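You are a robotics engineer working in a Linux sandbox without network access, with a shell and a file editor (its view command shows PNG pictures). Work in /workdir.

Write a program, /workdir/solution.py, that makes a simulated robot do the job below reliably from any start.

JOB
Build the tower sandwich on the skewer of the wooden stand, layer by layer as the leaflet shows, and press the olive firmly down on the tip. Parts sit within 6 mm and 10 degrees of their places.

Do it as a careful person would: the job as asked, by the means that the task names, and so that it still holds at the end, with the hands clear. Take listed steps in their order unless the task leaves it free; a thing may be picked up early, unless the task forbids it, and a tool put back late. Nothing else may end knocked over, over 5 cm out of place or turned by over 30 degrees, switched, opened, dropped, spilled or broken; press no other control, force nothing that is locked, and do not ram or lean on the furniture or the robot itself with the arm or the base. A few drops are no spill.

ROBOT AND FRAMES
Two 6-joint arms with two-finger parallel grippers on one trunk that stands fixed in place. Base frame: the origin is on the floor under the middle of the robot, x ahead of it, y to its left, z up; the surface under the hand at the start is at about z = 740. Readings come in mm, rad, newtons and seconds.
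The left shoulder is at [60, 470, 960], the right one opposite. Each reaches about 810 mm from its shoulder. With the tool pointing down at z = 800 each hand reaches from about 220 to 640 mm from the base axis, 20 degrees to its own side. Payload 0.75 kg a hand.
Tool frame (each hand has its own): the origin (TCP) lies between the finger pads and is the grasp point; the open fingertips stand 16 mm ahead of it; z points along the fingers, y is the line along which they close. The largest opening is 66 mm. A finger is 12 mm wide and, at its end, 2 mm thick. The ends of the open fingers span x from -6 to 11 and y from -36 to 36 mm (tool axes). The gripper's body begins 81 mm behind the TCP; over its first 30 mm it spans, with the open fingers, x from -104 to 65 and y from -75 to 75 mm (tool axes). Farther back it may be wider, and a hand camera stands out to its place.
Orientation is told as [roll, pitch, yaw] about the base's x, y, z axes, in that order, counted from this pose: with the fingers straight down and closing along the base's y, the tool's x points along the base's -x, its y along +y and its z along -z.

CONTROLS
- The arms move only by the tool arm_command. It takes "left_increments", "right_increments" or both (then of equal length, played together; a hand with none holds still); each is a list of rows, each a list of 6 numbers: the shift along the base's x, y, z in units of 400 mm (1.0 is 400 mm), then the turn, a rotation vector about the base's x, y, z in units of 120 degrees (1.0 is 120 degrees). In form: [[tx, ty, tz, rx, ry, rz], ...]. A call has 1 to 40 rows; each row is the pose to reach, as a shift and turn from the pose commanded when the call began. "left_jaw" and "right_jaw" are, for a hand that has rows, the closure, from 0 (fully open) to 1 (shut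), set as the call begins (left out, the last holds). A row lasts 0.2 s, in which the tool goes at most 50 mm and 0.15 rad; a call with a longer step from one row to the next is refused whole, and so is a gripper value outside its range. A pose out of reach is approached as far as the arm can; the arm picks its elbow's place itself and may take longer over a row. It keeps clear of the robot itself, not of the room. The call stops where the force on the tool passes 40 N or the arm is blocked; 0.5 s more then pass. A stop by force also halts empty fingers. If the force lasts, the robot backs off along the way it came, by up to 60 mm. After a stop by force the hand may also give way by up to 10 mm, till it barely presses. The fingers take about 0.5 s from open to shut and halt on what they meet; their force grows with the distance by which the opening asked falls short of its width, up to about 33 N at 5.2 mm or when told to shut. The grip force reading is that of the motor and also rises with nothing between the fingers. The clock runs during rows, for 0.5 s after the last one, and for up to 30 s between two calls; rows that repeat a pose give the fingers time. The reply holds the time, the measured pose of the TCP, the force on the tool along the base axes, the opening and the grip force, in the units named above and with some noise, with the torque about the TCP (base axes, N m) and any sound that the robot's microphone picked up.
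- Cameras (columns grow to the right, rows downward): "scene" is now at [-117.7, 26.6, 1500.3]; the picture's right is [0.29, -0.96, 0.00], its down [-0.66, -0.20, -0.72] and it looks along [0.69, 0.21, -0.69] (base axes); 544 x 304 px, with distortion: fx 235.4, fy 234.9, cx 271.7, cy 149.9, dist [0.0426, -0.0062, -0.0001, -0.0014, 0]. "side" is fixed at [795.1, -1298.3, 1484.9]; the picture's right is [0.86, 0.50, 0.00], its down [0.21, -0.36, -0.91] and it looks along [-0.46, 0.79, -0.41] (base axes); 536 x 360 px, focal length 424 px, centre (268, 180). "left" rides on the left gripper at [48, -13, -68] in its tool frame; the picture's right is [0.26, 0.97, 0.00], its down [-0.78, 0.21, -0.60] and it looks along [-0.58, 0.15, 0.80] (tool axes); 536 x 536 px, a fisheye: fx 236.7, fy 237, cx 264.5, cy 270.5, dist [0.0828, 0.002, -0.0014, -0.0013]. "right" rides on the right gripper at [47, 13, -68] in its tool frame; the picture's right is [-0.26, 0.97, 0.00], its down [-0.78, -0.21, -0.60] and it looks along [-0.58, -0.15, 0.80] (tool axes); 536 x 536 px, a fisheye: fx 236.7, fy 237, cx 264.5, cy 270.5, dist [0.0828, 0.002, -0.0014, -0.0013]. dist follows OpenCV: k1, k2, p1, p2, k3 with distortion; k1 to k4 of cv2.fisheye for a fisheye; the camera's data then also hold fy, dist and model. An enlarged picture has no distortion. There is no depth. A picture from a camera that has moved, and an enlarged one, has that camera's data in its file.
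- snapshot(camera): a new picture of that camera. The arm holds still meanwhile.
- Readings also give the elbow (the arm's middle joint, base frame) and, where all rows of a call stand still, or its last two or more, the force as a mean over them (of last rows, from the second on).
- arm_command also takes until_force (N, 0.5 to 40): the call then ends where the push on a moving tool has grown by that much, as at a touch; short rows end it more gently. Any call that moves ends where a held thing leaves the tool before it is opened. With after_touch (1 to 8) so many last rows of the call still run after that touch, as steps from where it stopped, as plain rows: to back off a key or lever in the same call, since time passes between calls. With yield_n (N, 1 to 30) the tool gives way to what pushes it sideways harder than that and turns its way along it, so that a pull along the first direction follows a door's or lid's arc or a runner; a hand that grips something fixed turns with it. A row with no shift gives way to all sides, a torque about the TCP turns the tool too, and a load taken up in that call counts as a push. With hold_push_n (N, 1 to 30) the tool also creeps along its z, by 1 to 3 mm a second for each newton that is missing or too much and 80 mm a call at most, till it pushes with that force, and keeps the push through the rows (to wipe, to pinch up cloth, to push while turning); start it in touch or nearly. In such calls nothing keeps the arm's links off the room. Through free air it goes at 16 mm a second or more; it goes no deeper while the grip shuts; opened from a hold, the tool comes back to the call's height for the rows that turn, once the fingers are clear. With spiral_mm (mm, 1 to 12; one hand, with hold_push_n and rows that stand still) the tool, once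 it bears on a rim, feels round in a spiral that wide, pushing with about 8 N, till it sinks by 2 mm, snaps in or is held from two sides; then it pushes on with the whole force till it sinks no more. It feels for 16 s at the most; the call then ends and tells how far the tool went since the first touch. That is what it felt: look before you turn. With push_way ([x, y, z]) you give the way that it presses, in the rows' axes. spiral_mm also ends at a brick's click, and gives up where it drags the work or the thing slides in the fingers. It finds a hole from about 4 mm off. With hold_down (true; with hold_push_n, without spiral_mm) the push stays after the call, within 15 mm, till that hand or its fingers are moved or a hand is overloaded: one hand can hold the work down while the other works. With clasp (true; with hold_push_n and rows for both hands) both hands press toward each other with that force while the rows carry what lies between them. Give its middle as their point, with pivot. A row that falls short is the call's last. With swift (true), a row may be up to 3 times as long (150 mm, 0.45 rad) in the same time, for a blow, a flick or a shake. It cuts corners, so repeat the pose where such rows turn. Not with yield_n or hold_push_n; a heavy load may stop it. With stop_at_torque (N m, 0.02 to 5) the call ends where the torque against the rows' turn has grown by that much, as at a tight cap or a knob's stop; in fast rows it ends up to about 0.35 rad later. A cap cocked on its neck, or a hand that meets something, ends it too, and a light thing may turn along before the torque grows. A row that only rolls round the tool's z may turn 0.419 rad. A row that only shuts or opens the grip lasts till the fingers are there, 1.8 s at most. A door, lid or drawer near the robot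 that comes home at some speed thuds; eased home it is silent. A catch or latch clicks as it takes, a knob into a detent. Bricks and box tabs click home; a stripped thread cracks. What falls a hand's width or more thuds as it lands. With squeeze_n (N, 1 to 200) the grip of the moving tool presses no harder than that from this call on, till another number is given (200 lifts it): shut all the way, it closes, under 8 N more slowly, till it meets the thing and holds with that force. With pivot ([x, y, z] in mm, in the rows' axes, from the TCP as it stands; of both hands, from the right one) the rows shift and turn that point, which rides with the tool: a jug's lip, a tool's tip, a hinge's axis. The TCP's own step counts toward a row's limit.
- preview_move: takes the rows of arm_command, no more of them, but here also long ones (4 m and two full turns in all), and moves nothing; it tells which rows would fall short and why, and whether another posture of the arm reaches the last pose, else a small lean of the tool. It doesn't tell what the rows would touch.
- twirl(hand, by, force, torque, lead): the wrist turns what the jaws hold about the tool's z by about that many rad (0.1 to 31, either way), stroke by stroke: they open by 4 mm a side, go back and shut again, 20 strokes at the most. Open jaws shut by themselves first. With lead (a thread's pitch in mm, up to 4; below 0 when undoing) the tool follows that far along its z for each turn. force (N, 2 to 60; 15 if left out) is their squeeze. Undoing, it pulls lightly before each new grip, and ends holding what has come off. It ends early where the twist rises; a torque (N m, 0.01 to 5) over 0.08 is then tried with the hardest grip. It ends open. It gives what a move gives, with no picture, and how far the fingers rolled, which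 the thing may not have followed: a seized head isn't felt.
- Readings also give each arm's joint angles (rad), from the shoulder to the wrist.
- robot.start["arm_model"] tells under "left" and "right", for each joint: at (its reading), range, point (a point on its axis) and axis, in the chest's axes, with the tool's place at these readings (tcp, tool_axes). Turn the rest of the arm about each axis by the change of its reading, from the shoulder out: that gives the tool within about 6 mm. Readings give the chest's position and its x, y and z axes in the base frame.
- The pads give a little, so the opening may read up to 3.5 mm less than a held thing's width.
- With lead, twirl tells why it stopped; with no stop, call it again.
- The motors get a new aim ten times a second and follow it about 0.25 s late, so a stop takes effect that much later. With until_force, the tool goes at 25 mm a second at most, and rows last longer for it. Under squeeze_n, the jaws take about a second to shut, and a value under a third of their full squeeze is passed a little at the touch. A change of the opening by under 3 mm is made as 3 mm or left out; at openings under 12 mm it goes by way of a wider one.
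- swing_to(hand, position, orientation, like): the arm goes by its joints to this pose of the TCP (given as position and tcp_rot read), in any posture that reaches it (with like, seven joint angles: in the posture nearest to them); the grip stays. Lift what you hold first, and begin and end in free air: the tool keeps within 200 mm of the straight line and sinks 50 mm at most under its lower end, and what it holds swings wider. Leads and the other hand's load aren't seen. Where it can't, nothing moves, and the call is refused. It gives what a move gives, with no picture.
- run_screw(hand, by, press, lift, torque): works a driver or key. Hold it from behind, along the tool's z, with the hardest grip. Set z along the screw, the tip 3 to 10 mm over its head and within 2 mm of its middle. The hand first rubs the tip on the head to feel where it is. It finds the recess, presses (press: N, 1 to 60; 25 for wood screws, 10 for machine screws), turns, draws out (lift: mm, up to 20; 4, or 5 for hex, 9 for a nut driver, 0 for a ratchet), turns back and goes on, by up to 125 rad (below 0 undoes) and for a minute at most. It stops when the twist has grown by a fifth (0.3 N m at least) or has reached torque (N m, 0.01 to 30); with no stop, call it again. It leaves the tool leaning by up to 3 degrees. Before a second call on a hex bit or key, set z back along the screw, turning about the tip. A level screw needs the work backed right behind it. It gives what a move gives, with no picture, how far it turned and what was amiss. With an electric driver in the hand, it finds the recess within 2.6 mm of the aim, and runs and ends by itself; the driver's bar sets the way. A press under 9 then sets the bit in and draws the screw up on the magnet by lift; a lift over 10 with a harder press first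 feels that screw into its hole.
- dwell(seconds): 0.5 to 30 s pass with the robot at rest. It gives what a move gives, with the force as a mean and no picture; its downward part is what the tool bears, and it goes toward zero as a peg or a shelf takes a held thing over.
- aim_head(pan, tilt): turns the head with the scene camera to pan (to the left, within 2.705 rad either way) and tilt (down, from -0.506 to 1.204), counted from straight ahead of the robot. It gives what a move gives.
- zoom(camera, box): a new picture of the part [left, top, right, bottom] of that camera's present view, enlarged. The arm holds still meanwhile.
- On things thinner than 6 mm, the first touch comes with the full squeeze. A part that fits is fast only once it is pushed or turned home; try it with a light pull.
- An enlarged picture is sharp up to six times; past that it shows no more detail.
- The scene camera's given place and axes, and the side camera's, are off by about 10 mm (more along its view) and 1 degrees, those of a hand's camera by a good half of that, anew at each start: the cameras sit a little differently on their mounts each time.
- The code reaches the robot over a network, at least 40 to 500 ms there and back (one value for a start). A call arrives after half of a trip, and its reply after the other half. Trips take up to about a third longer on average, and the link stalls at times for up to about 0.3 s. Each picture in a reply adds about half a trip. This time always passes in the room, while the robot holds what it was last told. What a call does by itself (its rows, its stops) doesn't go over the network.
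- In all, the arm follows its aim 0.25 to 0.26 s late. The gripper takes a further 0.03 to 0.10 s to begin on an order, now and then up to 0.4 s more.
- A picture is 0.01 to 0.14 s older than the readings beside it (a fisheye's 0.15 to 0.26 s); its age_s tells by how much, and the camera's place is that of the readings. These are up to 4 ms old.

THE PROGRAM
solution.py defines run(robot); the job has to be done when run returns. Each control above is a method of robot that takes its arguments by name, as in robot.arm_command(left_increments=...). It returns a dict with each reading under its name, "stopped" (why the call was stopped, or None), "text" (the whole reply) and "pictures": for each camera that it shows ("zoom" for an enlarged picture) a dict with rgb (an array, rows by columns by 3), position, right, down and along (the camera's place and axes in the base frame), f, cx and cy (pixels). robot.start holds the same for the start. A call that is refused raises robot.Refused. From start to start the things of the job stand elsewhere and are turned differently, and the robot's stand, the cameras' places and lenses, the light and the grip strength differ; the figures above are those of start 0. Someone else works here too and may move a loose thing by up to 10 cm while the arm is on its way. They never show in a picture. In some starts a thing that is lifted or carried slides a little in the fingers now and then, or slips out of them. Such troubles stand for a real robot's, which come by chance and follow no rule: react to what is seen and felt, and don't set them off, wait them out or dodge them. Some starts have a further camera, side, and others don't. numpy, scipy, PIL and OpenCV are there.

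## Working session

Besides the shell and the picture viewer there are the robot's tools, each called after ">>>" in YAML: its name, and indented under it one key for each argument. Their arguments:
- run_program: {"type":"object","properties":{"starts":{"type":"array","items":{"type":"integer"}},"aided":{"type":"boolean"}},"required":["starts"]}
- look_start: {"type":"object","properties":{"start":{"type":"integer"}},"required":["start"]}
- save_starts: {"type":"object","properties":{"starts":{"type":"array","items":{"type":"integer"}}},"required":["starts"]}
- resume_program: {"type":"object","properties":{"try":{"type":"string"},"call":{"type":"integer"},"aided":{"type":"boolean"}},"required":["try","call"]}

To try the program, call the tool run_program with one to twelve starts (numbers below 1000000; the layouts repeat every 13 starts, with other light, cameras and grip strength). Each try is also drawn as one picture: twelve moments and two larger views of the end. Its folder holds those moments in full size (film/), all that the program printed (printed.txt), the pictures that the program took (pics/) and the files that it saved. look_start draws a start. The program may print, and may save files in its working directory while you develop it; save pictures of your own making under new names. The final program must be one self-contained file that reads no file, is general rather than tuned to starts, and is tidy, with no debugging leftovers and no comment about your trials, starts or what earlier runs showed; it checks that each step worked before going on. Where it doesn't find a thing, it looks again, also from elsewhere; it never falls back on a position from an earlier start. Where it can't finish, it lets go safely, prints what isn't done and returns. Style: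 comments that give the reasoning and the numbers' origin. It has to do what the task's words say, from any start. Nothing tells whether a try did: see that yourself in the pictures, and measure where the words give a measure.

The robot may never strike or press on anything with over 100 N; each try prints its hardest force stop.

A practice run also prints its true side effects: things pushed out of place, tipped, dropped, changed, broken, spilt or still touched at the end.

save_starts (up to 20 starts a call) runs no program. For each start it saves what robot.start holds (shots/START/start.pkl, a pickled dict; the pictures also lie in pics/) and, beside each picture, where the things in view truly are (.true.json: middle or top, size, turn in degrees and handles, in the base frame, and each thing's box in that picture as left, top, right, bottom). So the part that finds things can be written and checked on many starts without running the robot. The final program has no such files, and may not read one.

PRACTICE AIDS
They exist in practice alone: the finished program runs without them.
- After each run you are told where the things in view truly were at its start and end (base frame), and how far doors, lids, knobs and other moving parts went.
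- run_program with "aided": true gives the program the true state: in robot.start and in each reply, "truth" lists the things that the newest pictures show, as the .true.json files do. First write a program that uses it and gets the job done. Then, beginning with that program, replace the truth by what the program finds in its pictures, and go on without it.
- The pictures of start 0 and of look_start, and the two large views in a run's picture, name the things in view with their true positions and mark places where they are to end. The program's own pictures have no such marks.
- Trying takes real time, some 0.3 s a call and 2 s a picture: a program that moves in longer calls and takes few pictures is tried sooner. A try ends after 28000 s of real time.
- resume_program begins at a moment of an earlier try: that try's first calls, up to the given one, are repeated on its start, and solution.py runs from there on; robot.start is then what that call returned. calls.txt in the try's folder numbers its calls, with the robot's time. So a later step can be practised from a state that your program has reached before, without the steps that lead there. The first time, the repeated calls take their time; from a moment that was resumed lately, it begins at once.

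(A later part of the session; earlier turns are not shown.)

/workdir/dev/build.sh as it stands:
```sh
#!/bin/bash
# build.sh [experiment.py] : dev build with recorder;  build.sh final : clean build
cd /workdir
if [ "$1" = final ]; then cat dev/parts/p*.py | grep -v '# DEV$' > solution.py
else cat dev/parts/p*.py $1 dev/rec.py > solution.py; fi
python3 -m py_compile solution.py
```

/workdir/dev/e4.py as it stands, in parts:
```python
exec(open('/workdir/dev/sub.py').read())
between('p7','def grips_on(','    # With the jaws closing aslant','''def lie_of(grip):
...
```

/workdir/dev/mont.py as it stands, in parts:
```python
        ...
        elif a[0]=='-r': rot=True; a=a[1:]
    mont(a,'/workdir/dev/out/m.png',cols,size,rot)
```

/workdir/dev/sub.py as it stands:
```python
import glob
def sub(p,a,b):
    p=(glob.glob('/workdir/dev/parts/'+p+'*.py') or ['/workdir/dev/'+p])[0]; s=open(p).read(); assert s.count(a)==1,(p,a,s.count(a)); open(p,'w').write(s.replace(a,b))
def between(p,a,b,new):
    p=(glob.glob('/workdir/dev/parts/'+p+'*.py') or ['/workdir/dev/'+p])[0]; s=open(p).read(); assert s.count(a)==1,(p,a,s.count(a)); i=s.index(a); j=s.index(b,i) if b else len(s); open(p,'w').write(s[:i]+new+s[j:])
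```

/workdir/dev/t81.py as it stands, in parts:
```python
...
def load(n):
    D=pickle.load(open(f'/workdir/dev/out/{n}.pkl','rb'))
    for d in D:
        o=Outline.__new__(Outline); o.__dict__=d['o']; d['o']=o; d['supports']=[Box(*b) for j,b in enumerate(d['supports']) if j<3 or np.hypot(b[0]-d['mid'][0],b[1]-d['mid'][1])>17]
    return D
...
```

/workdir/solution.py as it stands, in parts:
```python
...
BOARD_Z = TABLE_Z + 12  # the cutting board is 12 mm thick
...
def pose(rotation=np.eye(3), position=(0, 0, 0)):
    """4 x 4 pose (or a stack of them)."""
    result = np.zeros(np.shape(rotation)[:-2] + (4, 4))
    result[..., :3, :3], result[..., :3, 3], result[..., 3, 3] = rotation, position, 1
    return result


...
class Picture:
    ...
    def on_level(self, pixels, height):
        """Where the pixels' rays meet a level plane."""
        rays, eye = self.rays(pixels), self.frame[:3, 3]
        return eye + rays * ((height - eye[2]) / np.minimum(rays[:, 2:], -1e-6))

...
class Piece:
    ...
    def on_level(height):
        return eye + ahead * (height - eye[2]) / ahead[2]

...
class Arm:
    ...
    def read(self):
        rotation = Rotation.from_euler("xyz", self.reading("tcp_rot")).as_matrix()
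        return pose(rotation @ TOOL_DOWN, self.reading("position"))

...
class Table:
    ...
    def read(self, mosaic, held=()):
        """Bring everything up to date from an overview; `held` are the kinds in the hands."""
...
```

View /workdir/runs/057_start1010/film.png

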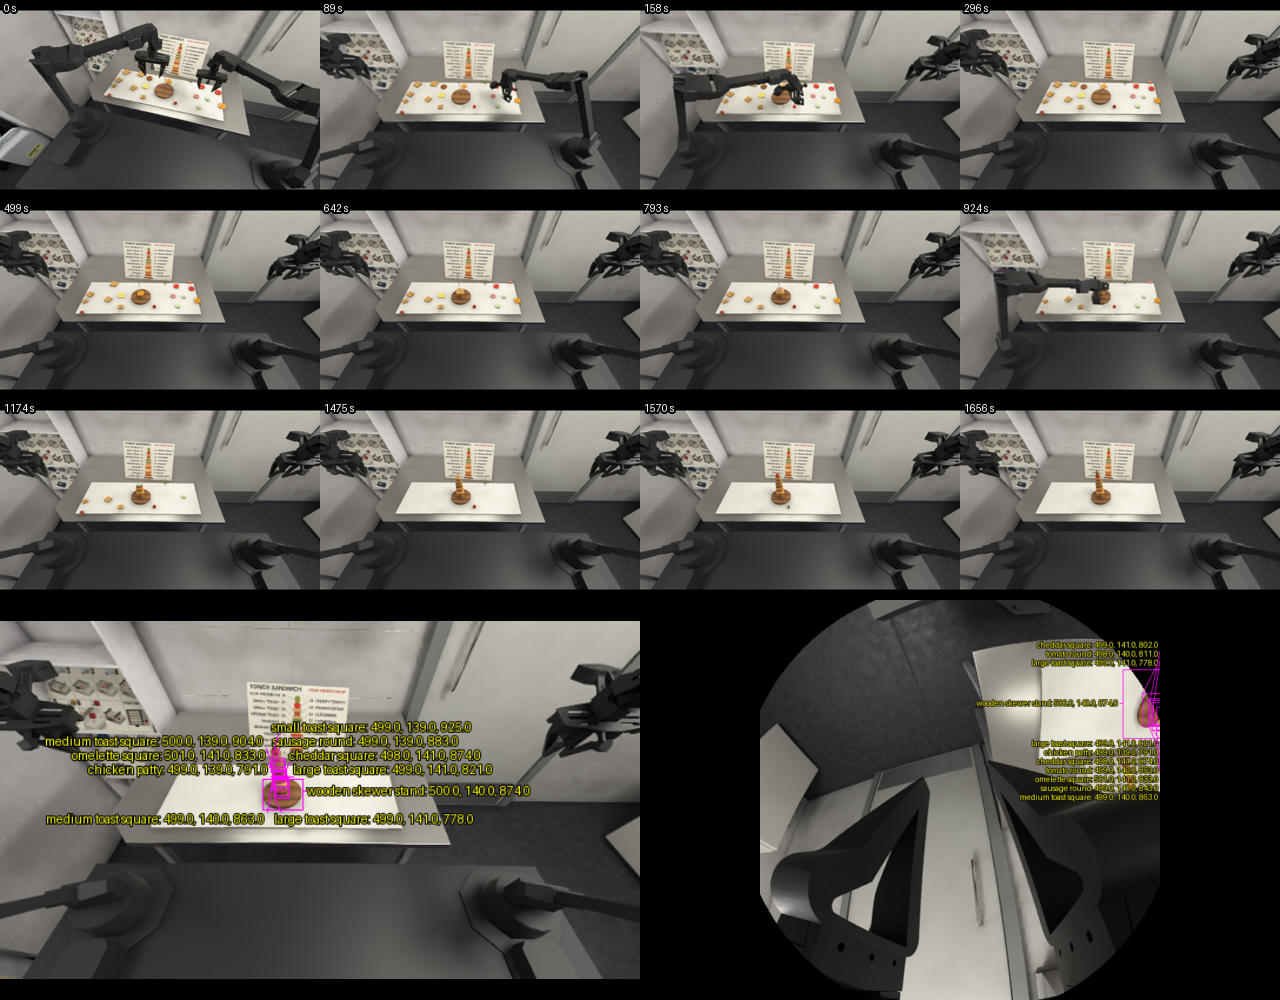

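```bash
cd /workdir && dev/build.sh final && python3 dev/unused.py; awk 'length>104' solution.py; wc -l solution.py; grep -n -i -E "DEV|note\(|trace\(|snap\(|stamp\(|pickle|open\(|trial|earlier|layout|\brun [0-9]|start [0-9]" solution.py; python3 -m py_compile solution.py && echo compiled; python3 -m pyflakes solution.py 2>&1 | head -5; cp solution.py dev/solution_final_b.py; sed -n '/^def vertices/,/^class Blob/p;/^def explain/,/^def identify/p;/def way_to_move/,/def take(/p' solution.py
```

```text
unused run
undefined []
2194 solution.py
294:    def changes(self, earlier):
297:        ratio = np.log((self.smooth + 20) / (earlier.smooth + 20))
compiled
python3.13: No module named pyflakes
def vertices(kind):
    """Points on a thing's convex surface, in its own frame; its hole runs along z."""
    steps = 5 if is_square(kind) else 12
    arc = np.concatenate([np.linspace(0, np.pi / 2, steps) + i * np.pi / 2 for i in range(4)])
    middles = np.repeat([[1, 1], [-1, 1], [-1, -1], [1, -1]], steps, axis=0)
    if kind in BULGES:
        rings = [(kind.corner - radius, z - kind.height / 2) for z, radius in BULGES[kind].items()]
    else:
        slopes = np.radians([0, 45, 90])
        edge = kind.bevel * (1 - np.c_[np.cos(slopes), np.sin(slopes)])
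        rings = [(inset, side * (kind.height / 2 - drop)) for inset, drop in edge for side in (-1, 1)]
    core, outward = middles * (kind.width / 2 - kind.corner), np.c_[np.cos(arc), np.sin(arc)]
    return np.vstack([np.c_[core + outward * (kind.corner - inset), np.full(len(arc), level)]
                      for inset, level in rings])


class Blob:
def explain(kind, outlines, supports):
    """The likeliest resting pose of a thing of this kind with these outlines, and its misfit."""
    first = outlines[0]
    eye, ahead = first.eye, first.axes[:, 2]

    def on_level(height):
        return eye + ahead * (height - eye[2]) / ahead[2]

    found = [(np.inf, None)]
    for way in attitudes(kind, supports, on_level):
        starts, ground = [], way.floor.top
        for heading in way.headings:
            for spin in np.arange(6) * np.pi / 12 if is_square(kind) else [0]:
                rotation = turn(2, heading) @ turn(1, way.tilt) @ turn(2, spin)
                starts.append(pose(rotation, on_level(ground - (vertices(kind) @ rotation[2]).min())))
        start = min(starts, key=lambda frame: np.abs(first.misses(kind, frame)) @ first.weights)
        # An olive on its side rocks by 0.1 rad, and its ends only differ by a millimetre.
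        rocks = kind is OLIVE and way.tilt > 1
        sway = 0.3 if way.prop else 0.03 if rocks else 0.001
        for start in [start] + [start @ pose(turn(0, np.pi))] * rocks:
            frame, misfit = fit_pose(kind, start, outlines, [30, 30, 10, sway, sway, 1],
                                     partial(contacts_of, kind, way))
            misfit += way.handicap + 0.15 * max(unrest(kind, frame, way, supports) - 2, 0)
            found.append((misfit, frame))
    misfit, frame = min(found, key=lambda entry: entry[0])
    return frame, misfit


def identify(blobs, wanted, white, supports):
    def way_to_move(self, pieces):
        """A grip or else a shove for the first of these pieces that can be got to a better spot.
        Where no grip seems to fit, a closer look comes first: from the head, a thing on the
        board's edge looks much like one on the table behind it."""
        for piece in pieces:
            tries = self.moves[piece.kind]
            if tries < ATTEMPTS / 2:  # the other half is left for the layer itself
                grip = Planner(self.arms, self.table, piece.kind).relay([piece])
                moves = [Look(0, piece) if grip is NO_GRIP and not piece.located else grip,
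                         cheapest(shoves_for(self.arms, piece, self.table))]
                moves = [move for move in moves if move.cost < NO_GRIP.cost]
                if moves:  # by the stand a piece is hard to make out, so there they are tried by turns
                    self.moves[piece.kind] += 1
                    by_turns = self.table.bears(piece) or grip is NO_GRIP
                    return moves[tries % len(moves) if by_turns else 0]
        return NO_GRIP

    def choose(self):
        """Which piece to take or push next, and how."""
        table, kind = self.table, RECIPE[self.table.built]
        pieces = [piece for piece in table.pieces if piece.kind is kind]
        move = self.way_to_move(hemmed_in(self.arms, table))
        if move is NO_GRIP:
            planner = Planner(self.arms, table, kind)
            move = planner.relay(pieces, planner.direct(pieces))
        if move.cost >= NO_GRIP.cost and pieces:  # the stand or its neighbours may be in the way
            apart = {piece: np.linalg.norm(piece.middle - pieces[0].middle) for piece in table.pieces}
            near = [piece for piece in sorted(apart, key=apart.get) if apart[piece] < 100]
            move = self.way_to_move(near)
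        if move.cost >= NO_GRIP.cost:  # they may have been seen badly, so they are sought anew
            table.pieces = [piece for piece in table.pieces if piece not in pieces]
            raise Trouble(f"no {kind.name} lies where it can be gripped")
        return move

    # Picking up and setting down

    def locate(self, arm, piece):
        """The piece as the hand camera sees it. The overview's slanting look helps with the tilt."""
        self.table.pieces.remove(piece)  # if it isn't found here, it has to be sought anew
        for _ in range(3):
            picture = arm.look(piece.middle, piece.kind.width * 0.7 + 14)
            outlines = [outline_of(picture, piece, 12)]
            frame, misfit = explain(piece.kind, outlines, self.table.supports())
            if np.linalg.norm(frame[:3, 3] - piece.middle) < 6:
                break
            piece = Piece(piece.kind, frame)  # so far off, its outline may have been cut short
        if piece.blob:
            outlines.append(Outline(piece.blob, piece.middle))
            outlines[1].noise *= 2
            frame, misfit = explain(piece.kind, outlines, self.table.supports())
        if misfit > 1.8:
            raise Trouble(f"the {piece.kind.name} doesn't lie as it seemed to")
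        self.table.pieces.append(Piece(piece.kind, frame, piece.blob, located=True))
        return self.table.pieces[-1]

    def inspect(self, piece):
        """Locate a piece with the nearer hand, from wherever that can see it."""
        arm = min(self.arms, key=lambda arm: np.linalg.norm(piece.middle - arm.chain.shoulder))
        boxes = self.table.wide_berth()
        tool, = viewpoints(arm, piece.middle[None], boxes, 1, self.draw)
        arm.travel(tool, boxes, margin=40, opening=WIDEST)
        self.locate(arm, piece)

    def take(self, grip):
```

```bash
cd /workdir && python3 - <<'EOF'
exec(open('/workdir/dev/sub.py').read())
sub('p3','    found = [(np.inf, None)]\n','    found = [(np.inf, pose(position=on_level(BOARD_Z)))]\n')
EOF
dev/build.sh final && python3 -m py_compile solution.py && python3 dev/t81.py normal | head -7 && cp solution.py dev/solution_final_b.py && rm -rf dev/parts_c14 && cp -r dev/parts dev/parts_c14; python3 -c "print([(s,s%13) for s in range(2001,2015)])"
```

```text
olive 0 45 median [0.14 0.11 1.75] max [0.92 0.52 9.45]
olive 1 9 median [1.44 0.43 2.76] max [ 1.64  0.65 13.64]
cherry tomato 0 36 median [0.15 0.11 1.79] max [0.29 0.17 4.03]
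frankfurter 0 35 median [0.63 0.63 2.  ] max [ 1.09  1.08 11.35]
frankfurter 1 7 median [1.07 1.12 6.64] max [ 1.6   1.61 10.57]
changed [] 0
[(2001, 12), (2002, 0), (2003, 1), (2004, 2), (2005, 3), (2006, 4), (2007, 5), (2008, 6), (2009, 7), (2010, 8), (2011, 9), (2012, 10), (2013, 11), (2014, 12)]
```

>>> run_program:
  starts: [2001,2002,2003,2004,2005,2006,2007]

```text
start 2001: the program ran to its end; ended at 1436 s after 781 calls; force stops 0; side effects: none; picture: runs/058_start2001/film.png
truly, at the start (base frame, mm): wooden skewer stand middle [470.0, 19.0, 874.0], turned 9.0 degrees; large toast square middle [758.0, 320.0, 746.0], turned 49.0 degrees; chicken patty middle [640.0, 191.0, 758.0], turned 99.0 degrees; cheddar square middle [477.0, -126.0, 756.0], turned 103.0 degrees; tomato round middle [540.0, -359.0, 756.0], turned -136.0 degrees; large toast square middle [657.0, 431.0, 758.0], turned -119.0 degrees; omelette square middle [529.0, 178.0, 757.0], turned -58.0 degrees; sausage round middle [463.0, -362.0, 757.0], turned -148.0 degrees; tomato round middle [610.0, -210.0, 756.0], turned -91.0 degrees; medium toast square middle [446.0, 278.0, 758.0], turned -97.0 degrees; cheddar square middle [645.0, 70.0, 756.0], turned -180.0 degrees; sausage round middle [680.0, -300.0, 753.0], turned -53.0 degrees; cucumber round middle [534.0, -230.0, 756.0], turned 123.0 degrees; medium toast square middle [513.0, 469.0, 758.0], turned 114.0 degrees; cucumber round middle [399.0, -222.0, 756.0], turned 70.0 degrees; small toast square middle [369.0, 332.0, 758.0], turned 129.0 degrees
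truly, at the end (base frame, mm): wooden skewer stand middle [470.0, 19.0, 874.0], turned 9.0 degrees; large toast square middle [470.0, 17.0, 821.0], turned 6.0 degrees; chicken patty middle [471.0, 18.0, 791.0], turned 140.0 degrees; cheddar square middle [469.0, 18.0, 802.0], turned 99.0 degrees; tomato round middle [471.0, 19.0, 853.0], turned -78.0 degrees; large toast square middle [470.0, 17.0, 778.0], turned 98.0 degrees; omelette square middle [468.0, 19.0, 833.0], turned -172.0 degrees; sausage round middle [469.0, 17.0, 843.0], turned -91.0 degrees; tomato round middle [468.0, 18.0, 811.0], turned -61.0 degrees; medium toast square middle [468.0, 18.0, 863.0], turned -81.0 degrees; cheddar square middle [468.0, 18.0, 874.0], turned 99.0 degrees; sausage round middle [468.0, 19.0, 883.0], turned -30.0 degrees; cucumber round middle [469.0, 18.0, 914.0], turned -170.0 degrees; medium toast square middle [468.0, 19.0, 904.0], turned 97.0 degrees; cucumber round middle [470.0, 18.0, 893.0], turned 102.0 degrees; small toast square middle [469.0, 19.0, 925.0], turned -82.0 degrees
All layers are on the skewer, and the olive has snapped home.

start 2002: the program ran to its end; ended at 1655 s after 935 calls; force stops 0; side effects: none; picture: runs/058_start2002/film.png
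truly, at the start (base frame, mm): wooden skewer stand middle [515.0, 106.0, 874.0], turned 87.0 degrees; large toast square middle [628.0, 313.0, 758.0], turned -92.0 degrees; chicken patty middle [645.0, 197.0, 758.0], turned 87.0 degrees; cheddar square middle [351.0, -79.0, 756.0], turned 150.0 degrees; tomato round middle [644.0, -289.0, 756.0], turned -111.0 degrees; large toast square middle [674.0, 440.0, 757.0], turned -151.0 degrees; omelette square middle [502.0, 242.0, 757.0], turned 10.0 degrees; sausage round middle [457.0, -296.0, 757.0], turned 160.0 degrees; tomato round middle [683.0, -191.0, 752.0], turned 71.0 degrees; medium toast square middle [367.0, 288.0, 758.0], turned 124.0 degrees; cheddar square middle [629.0, -116.0, 756.0], turned -83.0 degrees; sausage round middle [514.0, -190.0, 757.0], turned -2.0 degrees; cucumber round middle [392.0, -231.0, 756.0], turned 80.0 degrees; medium toast square middle [522.0, 479.0, 758.0], turned -121.0 degrees; cucumber round middle [390.0, -165.0, 756.0], turned 51.0 degrees; small toast square middle [364.0, 208.0, 758.0], turned 119.0 degrees
truly, at the end (base frame, mm): wooden skewer stand middle [515.0, 106.0, 874.0], turned 87.0 degrees; large toast square middle [514.0, 108.0, 821.0], turned -4.0 degrees; chicken patty middle [514.0, 108.0, 791.0], turned 139.0 degrees; cheddar square middle [515.0, 107.0, 802.0], turned -93.0 degrees; tomato round middle [515.0, 107.0, 811.0], turned -85.0 degrees; large toast square middle [515.0, 107.0, 778.0], turned 87.0 degrees; omelette square middle [514.0, 108.0, 833.0], turned -3.0 degrees; sausage round middle [515.0, 108.0, 843.0], turned -140.0 degrees; tomato round middle [515.0, 106.0, 853.0], turned 76.0 degrees; medium toast square middle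 [516.0, 105.0, 863.0], turned 178.0 degrees; cheddar square middle [515.0, 108.0, 874.0], turned -94.0 degrees; sausage round middle [515.0, 106.0, 883.0], turned 49.0 degrees; cucumber round middle [514.0, 105.0, 914.0], turned 4.0 degrees; medium toast square middle [514.0, 107.0, 904.0], turned 87.0 degrees; cucumber round middle [514.0, 106.0, 893.0], turned 122.0 degrees; small toast square middle [514.0, 106.0, 953.0], turned 176.0 degrees
All layers are on the skewer, and the olive has snapped home.

start 2003: the program ran to its end; ended at 1649 s after 783 calls; force stops 0; side effects: none; picture: runs/058_start2003/film.png
truly, at the start (base frame, mm): wooden skewer stand middle [384.0, 118.0, 874.0], turned -81.0 degrees; large toast square middle [672.0, 383.0, 746.0], turned 153.0 degrees; chicken patty middle [573.0, 295.0, 758.0], turned 19.0 degrees; cheddar square middle [377.0, -94.0, 756.0], turned 174.0 degrees; tomato round middle [588.0, -286.0, 756.0], turned 63.0 degrees; large toast square middle [582.0, 508.0, 758.0], turned -30.0 degrees; omelette square middle [465.0, 245.0, 757.0], turned -91.0 degrees; sausage round middle [497.0, -244.0, 757.0], turned 85.0 degrees; tomato round middle [541.0, -163.0, 756.0], turned -103.0 degrees; medium toast square middle [449.0, 336.0, 758.0], turned -108.0 degrees; cheddar square middle [575.0, 133.0, 756.0], turned -136.0 degrees; sausage round middle [429.0, -257.0, 757.0], turned 173.0 degrees; cucumber round middle [335.0, -239.0, 756.0], turned -141.0 degrees; medium toast square middle [445.0, 519.0, 758.0], turned 51.0 degrees; cucumber round middle [335.0, -166.0, 756.0], turned 122.0 degrees; small toast square middle [296.0, 421.0, 757.0], turned -126.0 degrees
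truly, at the end (base frame, mm): wooden skewer stand middle [384.0, 118.0, 874.0], turned -81.0 degrees; large toast square middle [385.0, 118.0, 821.0], turned -171.0 degrees; chicken patty middle [383.0, 118.0, 791.0], turned 106.0 degrees; cheddar square middle [382.0, 117.0, 874.0], turned -172.0 degrees; tomato round middle [382.0, 118.0, 811.0], turned -176.0 degrees; large toast square middle [383.0, 118.0, 778.0], turned -81.0 degrees; omelette square middle [382.0, 118.0, 833.0], turned 9.0 degrees; sausage round middle [383.0, 119.0, 883.0], turned -151.0 degrees; tomato round middle [383.0, 116.0, 853.0], turned -22.0 degrees; medium toast square middle [384.0, 118.0, 904.0], turned -82.0 degrees; cheddar square middle [384.0, 119.0, 802.0], turned -82.0 degrees; sausage round middle [383.0, 117.0, 843.0], turned 151.0 degrees; cucumber round middle [383.0, 118.0, 893.0], turned -32.0 degrees; medium toast square middle [383.0, 119.0, 863.0], turned 99.0 degrees; cucumber round middle [383.0, 119.0, 914.0], turned -7.0 degrees; small toast square middle [383.0, 119.0, 953.0], turned 8.0 degrees
All layers are on the skewer, and the olive has snapped home.

start 2004: the program ran to its end; ended at 1730 s after 818 calls; force stops 0; side effects: none; picture: runs/058_start2004/film.png
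truly, at the start (base frame, mm): wooden skewer stand middle [450.0, 90.0, 874.0], turned -90.0 degrees; large toast square middle [705.0, 395.0, 746.0], turned 20.0 degrees; chicken patty middle [573.0, 150.0, 758.0], turned -103.0 degrees; cheddar square middle [294.0, -53.0, 754.0], turned 129.0 degrees; tomato round middle [535.0, -241.0, 756.0], turned 157.0 degrees; large toast square middle [610.0, 513.0, 758.0], turned 53.0 degrees; omelette square middle [449.0, 230.0, 757.0], turned -114.0 degrees; sausage round middle [611.0, -315.0, 757.0], turned 6.0 degrees; tomato round middle [560.0, -160.0, 756.0], turned -91.0 degrees; medium toast square middle [305.0, 372.0, 758.0], turned -100.0 degrees; cheddar square middle [710.0, -192.0, 744.0], turned 87.0 degrees; sausage round middle [364.0, -219.0, 757.0], turned -100.0 degrees; cucumber round middle [419.0, -307.0, 756.0], turned -5.0 degrees; medium toast square middle [475.0, 419.0, 758.0], turned -43.0 degrees; cucumber round middle [375.0, -160.0, 756.0], turned -86.0 degrees; small toast square middle [314.0, 16.0, 758.0], turned -128.0 degrees
truly, at the end (base frame, mm): wooden skewer stand middle [450.0, 90.0, 874.0], turned -90.0 degrees; large toast square middle [449.0, 90.0, 821.0], turned 89.0 degrees; chicken patty middle [448.0, 92.0, 791.0], turned -31.0 degrees; cheddar square middle [450.0, 91.0, 802.0], turned -92.0 degrees; tomato round middle [450.0, 91.0, 811.0], turned 148.0 degrees; large toast square middle [451.0, 91.0, 778.0], turned 89.0 degrees; omelette square middle [448.0, 90.0, 833.0], turned 0.0 degrees; sausage round middle [450.0, 89.0, 883.0], turned 31.0 degrees; tomato round middle [449.0, 92.0, 853.0], turned -12.0 degrees; medium toast square middle [449.0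, 92.0, 904.0], turned -1.0 degrees; cheddar square middle [450.0, 91.0, 874.0], turned 88.0 degrees; sausage round middle [448.0, 92.0, 843.0], turned -140.0 degrees; cucumber round middle [448.0, 92.0, 893.0], turned -54.0 degrees; medium toast square middle [449.0, 91.0, 863.0], turned -90.0 degrees; cucumber round middle [449.0, 90.0, 914.0], turned 9.0 degrees; small toast square middle [449.0, 91.0, 953.0], turned 179.0 degrees
All layers are on the skewer, and the olive has snapped home.

start 2005: the program ran to its end; ended at 1427 s after 839 calls; force stops 0; side effects: none; picture: runs/058_start2005/film.png
truly, at the start (base frame, mm): wooden skewer stand middle [450.0, 90.0, 874.0], turned -90.0 degrees; large toast square middle [577.0, 337.0, 758.0], turned 77.0 degrees; chicken patty middle [538.0, 217.0, 758.0], turned 110.0 degrees; cheddar square middle [417.0, -122.0, 756.0], turned 20.0 degrees; tomato round middle [627.0, -171.0, 754.0], turned 88.0 degrees; large toast square middle [507.0, 513.0, 758.0], turned -66.0 degrees; omelette square middle [392.0, 294.0, 757.0], turned 59.0 degrees; sausage round middle [454.0, -263.0, 757.0], turned -123.0 degrees; tomato round middle [554.0, -218.0, 756.0], turned 115.0 degrees; medium toast square middle [306.0, 376.0, 758.0], turned -171.0 degrees; cheddar square middle [542.0, -80.0, 756.0], turned 158.0 degrees; sausage round middle [322.0, -225.0, 757.0], turned 102.0 degrees; cucumber round middle [374.0, -305.0, 756.0], turned 81.0 degrees; medium toast square middle [475.0, 351.0, 758.0], turned -28.0 degrees; cucumber round middle [387.0, -240.0, 756.0], turned -82.0 degrees; small toast square middle [336.0, 115.0, 758.0], turned 12.0 degrees
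truly, at the end (base frame, mm): wooden skewer stand middle [450.0, 90.0, 874.0], turned -90.0 degrees; large toast square middle [449.0, 90.0, 821.0], turned -90.0 degrees; chicken patty middle [448.0, 90.0, 791.0], turned 81.0 degrees; cheddar square middle [449.0, 88.0, 874.0], turned 180.0 degrees; tomato round middle [450.0, 90.0, 853.0], turned 118.0 degrees; large toast square middle [449.0, 90.0, 778.0], turned 0.0 degrees; omelette square middle [449.0, 88.0, 833.0], turned 179.0 degrees; sausage round middle [449.0, 91.0, 883.0], turned 154.0 degrees; tomato round middle [450.0, 88.0, 811.0], turned 112.0 degrees; medium toast square middle [448.0, 90.0, 904.0], turned 0.0 degrees; cheddar square middle [449.0, 90.0, 802.0], turned 90.0 degrees; sausage round middle [450.0, 88.0, 843.0], turned -161.0 degrees; cucumber round middle [450.0, 89.0, 914.0], turned 174.0 degrees; medium toast square middle [451.0, 89.0, 863.0], turned 90.0 degrees; cucumber round middle [450.0, 91.0, 893.0], turned -1.0 degrees; small toast square middle [449.0, 90.0, 953.0], turned 90.0 degrees
All layers are on the skewer, and the olive has snapped home.

start 2006: the program ran to its end; ended at 1563 s after 893 calls; force stops 0; side effects: none; picture: runs/058_start2006/film.png
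truly, at the start (base frame, mm): wooden skewer stand middle [438.0, 41.0, 874.0], turned -91.0 degrees; large toast square middle [677.0, 368.0, 746.0], turned -16.0 degrees; chicken patty middle [568.0, 125.0, 758.0], turned -171.0 degrees; cheddar square middle [291.0, -118.0, 756.0], turned -23.0 degrees; tomato round middle [608.0, -321.0, 754.0], turned 58.0 degrees; large toast square middle [546.0, 339.0, 758.0], turned -113.0 degrees; omelette square middle [468.0, 204.0, 757.0], turned 125.0 degrees; sausage round middle [474.0, -231.0, 757.0], turned -141.0 degrees; tomato round middle [543.0, -211.0, 756.0], turned -92.0 degrees; medium toast square middle [358.0, 284.0, 758.0], turned 104.0 degrees; cheddar square middle [508.0, -113.0, 756.0], turned 87.0 degrees; sausage round middle [430.0, -363.0, 757.0], turned 164.0 degrees; cucumber round middle [357.0, -358.0, 756.0], turned -108.0 degrees; medium toast square middle [345.0, 414.0, 758.0], turned -12.0 degrees; cucumber round middle [383.0, -280.0, 756.0], turned -64.0 degrees; small toast square middle [297.0, 94.0, 758.0], turned -158.0 degrees
truly, at the end (base frame, mm): wooden skewer stand middle [438.0, 42.0, 874.0], turned -91.0 degrees; large toast square middle [437.0, 43.0, 821.0], turned -2.0 degrees; chicken patty middle [438.0, 40.0, 791.0], turned -104.0 degrees; cheddar square middle [438.0, 42.0, 802.0], turned -91.0 degrees; tomato round middle [439.0, 41.0, 811.0], turned 87.0 degrees; large toast square middle [438.0, 41.0, 778.0], turned 178.0 degrees; omelette square middle [438.0, 43.0, 833.0], turned 88.0 degrees; sausage round middle [440.0, 42.0, 883.0], turned -82.0 degrees; tomato round middle [439.0, 42.0, 853.0], turned -172.0 degrees; medium toast square middle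 [439.0, 42.0, 863.0], turned -92.0 degrees; cheddar square middle [439.0, 41.0, 874.0], turned 180.0 degrees; sausage round middle [437.0, 42.0, 843.0], turned 55.0 degrees; cucumber round middle [438.0, 41.0, 914.0], turned 84.0 degrees; medium toast square middle [438.0, 41.0, 904.0], turned -91.0 degrees; cucumber round middle [438.0, 43.0, 893.0], turned -25.0 degrees; small toast square middle [436.0, 42.0, 953.0], turned -3.0 degrees
Layer 19: the olive hasn't snapped home.
All layers are on the skewer, and the olive has snapped home.

start 2007: the program ran to its end; ended at 1486 s after 856 calls; force stops 0; side effects: none; picture: runs/058_start2007/film.png
truly, at the start (base frame, mm): wooden skewer stand middle [434.0, 127.0, 874.0], turned 76.0 degrees; large toast square middle [699.0, 515.0, 746.0], turned -79.0 degrees; chicken patty middle [703.0, 405.0, 746.0], turned -83.0 degrees; cheddar square middle [420.0, -51.0, 756.0], turned 157.0 degrees; tomato round middle [601.0, -111.0, 756.0], turned -89.0 degrees; large toast square middle [484.0, 569.0, 758.0], turned -150.0 degrees; omelette square middle [479.0, 292.0, 757.0], turned 7.0 degrees; sausage round middle [457.0, -254.0, 757.0], turned -147.0 degrees; tomato round middle [497.0, -120.0, 756.0], turned 133.0 degrees; medium toast square middle [388.0, 390.0, 758.0], turned -142.0 degrees; cheddar square middle [698.0, -204.0, 744.0], turned 18.0 degrees; sausage round middle [389.0, -258.0, 757.0], turned 11.0 degrees; cucumber round middle [318.0, -230.0, 756.0], turned 106.0 degrees; medium toast square middle [428.0, 470.0, 758.0], turned -106.0 degrees; cucumber round middle [315.0, -138.0, 756.0], turned 156.0 degrees; small toast square middle [314.0, 410.0,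 758.0], turned -53.0 degrees
truly, at the end (base frame, mm): wooden skewer stand middle [434.0, 127.0, 874.0], turned 76.0 degrees; large toast square middle [433.0, 126.0, 821.0], turned 166.0 degrees; chicken patty middle [433.0, 128.0, 791.0], turned -42.0 degrees; cheddar square middle [434.0, 128.0, 802.0], turned 77.0 degrees; tomato round middle [433.0, 127.0, 853.0], turned -116.0 degrees; large toast square middle [433.0, 127.0, 778.0], turned 166.0 degrees; omelette square middle [432.0, 127.0, 833.0], turned -104.0 degrees; sausage round middle [434.0, 127.0, 883.0], turned 165.0 degrees; tomato round middle [432.0, 126.0, 811.0], turned -175.0 degrees; medium toast square middle [434.0, 128.0, 904.0], turned -104.0 degrees; cheddar square middle [433.0, 128.0, 874.0], turned -104.0 degrees; sausage round middle [433.0, 128.0, 843.0], turned 110.0 degrees; cucumber round middle [434.0, 126.0, 914.0], turned 37.0 degrees; medium toast square middle [433.0, 129.0, 863.0], turned -104.0 degrees; cucumber round middle [435.0, 128.0, 893.0], turned -132.0 degrees; small toast square middle [434.0, 128.0, 953.0], turned 76.0 degrees
All layers are on the skewer, and the olive has snapped home.
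```

```bash
cd /workdir && ls runs/058_start2001/pics | tail -18 | tr '\n' ' '; ls runs/058_start2001 runs/058_start2001/film | tr '\n' ' '; cat runs/058_start2001/pics/$(ls runs/058_start2001/pics | grep json | tail -1)
```

```text
808_zoom.json 808_zoom.png 821_scene.json 821_scene.png 822_zoom.json 822_zoom.png 823_zoom.json 823_zoom.png 824_zoom.json 824_zoom.png 825_zoom.json 825_zoom.png 826_zoom.json 826_zoom.png 827_zoom.json 827_zoom.png 828_zoom.json 828_zoom.png runs/058_start2001: calls.txt film film.png pics printed.txt solution.py  runs/058_start2001/film: 00_0s.png 01_57s.png 02_117s.png 03_255s.png 04_370s.png 05_535s.png 06_685s.png 07_803s.png 08_917s.png 09_1135s.png 10_1282s.png 11_1436s.png {"position": [-121.0, -0.1, 1489.6], "right": [-0.0009, -1.0, 0.0], "down": [-0.7729, 0.0007, -0.6345], "along": [0.6345, -0.0005, -0.7729], "f": 743.5, "cx": 358.2, "cy": 375.1, "age_s": 0.022}
```

```bash
cd /workdir && cat > dev/tops.py <<'EOF'
# the finished tower in the last overview of some runs: tops.py RUN:x,y ...
import sys,glob,json,cv2,numpy as np
ims=[]
for a in sys.argv[1:]:
    run,xy=a.split(':'); x,y=map(float,xy.split(',')); out=np.zeros((600,180,3),np.uint8)
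    fs=sorted(glob.glob(f'/workdir/runs/{run}/pics/*_zoom.json'),key=lambda f:int(f.split('/')[-1].split('_')[0]))[-7:]
    zz,yy=np.mgrid[1025:755:600j,y+48:y-48:180j]; P=np.stack([zz*0+x,yy,zz],-1)
    for f in fs:
        c=json.load(open(f)); im=cv2.imread(f[:-4]+'png'); d=P-c['position']; w=d@c['along']
        u=(c['cx']+c['f']*(d@c['right'])/w).astype(np.float32); v=(c['cy']+c['f']*(d@c['down'])/w).astype(np.float32)
        ok=(u>=0)&(v>=0)&(u<im.shape[1]-1)&(v<im.shape[0]-1); out[ok]=cv2.remap(im,u,v,cv2.INTER_CUBIC)[ok]
    cv2.putText(out,run[-4:],(2,16),0,0.6,(0,0,255),2); ims.append(out)
cv2.imwrite('/workdir/dev/out/m.png',np.hstack(ims))
EOF
python3 dev/tops.py 058_start2001:470,19 058_start2002:515,106 058_start2003:384,118 058_start2004:450,90 058_start2005:450,90 058_start2006:438,41 058_start2007:434,127
```

```text
(no output)
```

View /workdir/dev/out/m.png

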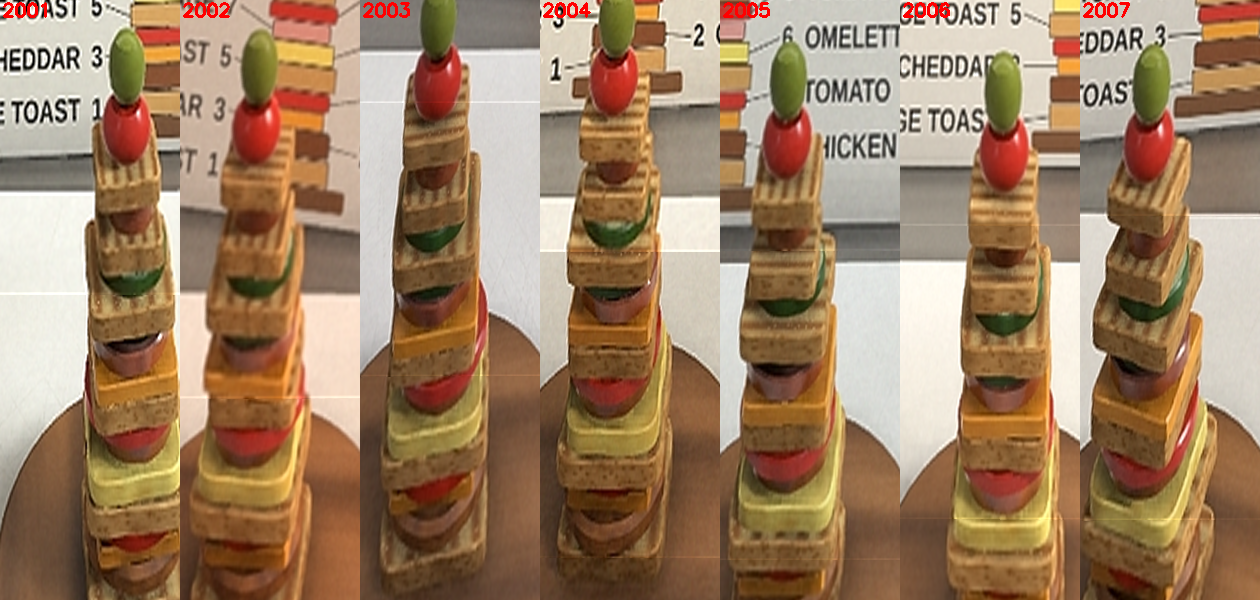

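```bash
cd /workdir && grep -n -i "snap\b\|heard" runs/058_start2006/calls.txt | head; tail -75 runs/058_start2006/calls.txt | cut -c1-130 | head -12
```

```text
819 1455.5 s arm_command
820 1456.7 s arm_command
821 1456.9 s snapshot
822 1457.2 s zoom
823 1457.5 s zoom
824 1457.8 s zoom
825 1458.0 s zoom
826 1458.3 s zoom
827 1458.5 s zoom
828 1458.8 s zoom
829 1465.5 s arm_command
830 1466.8 s arm_command
```

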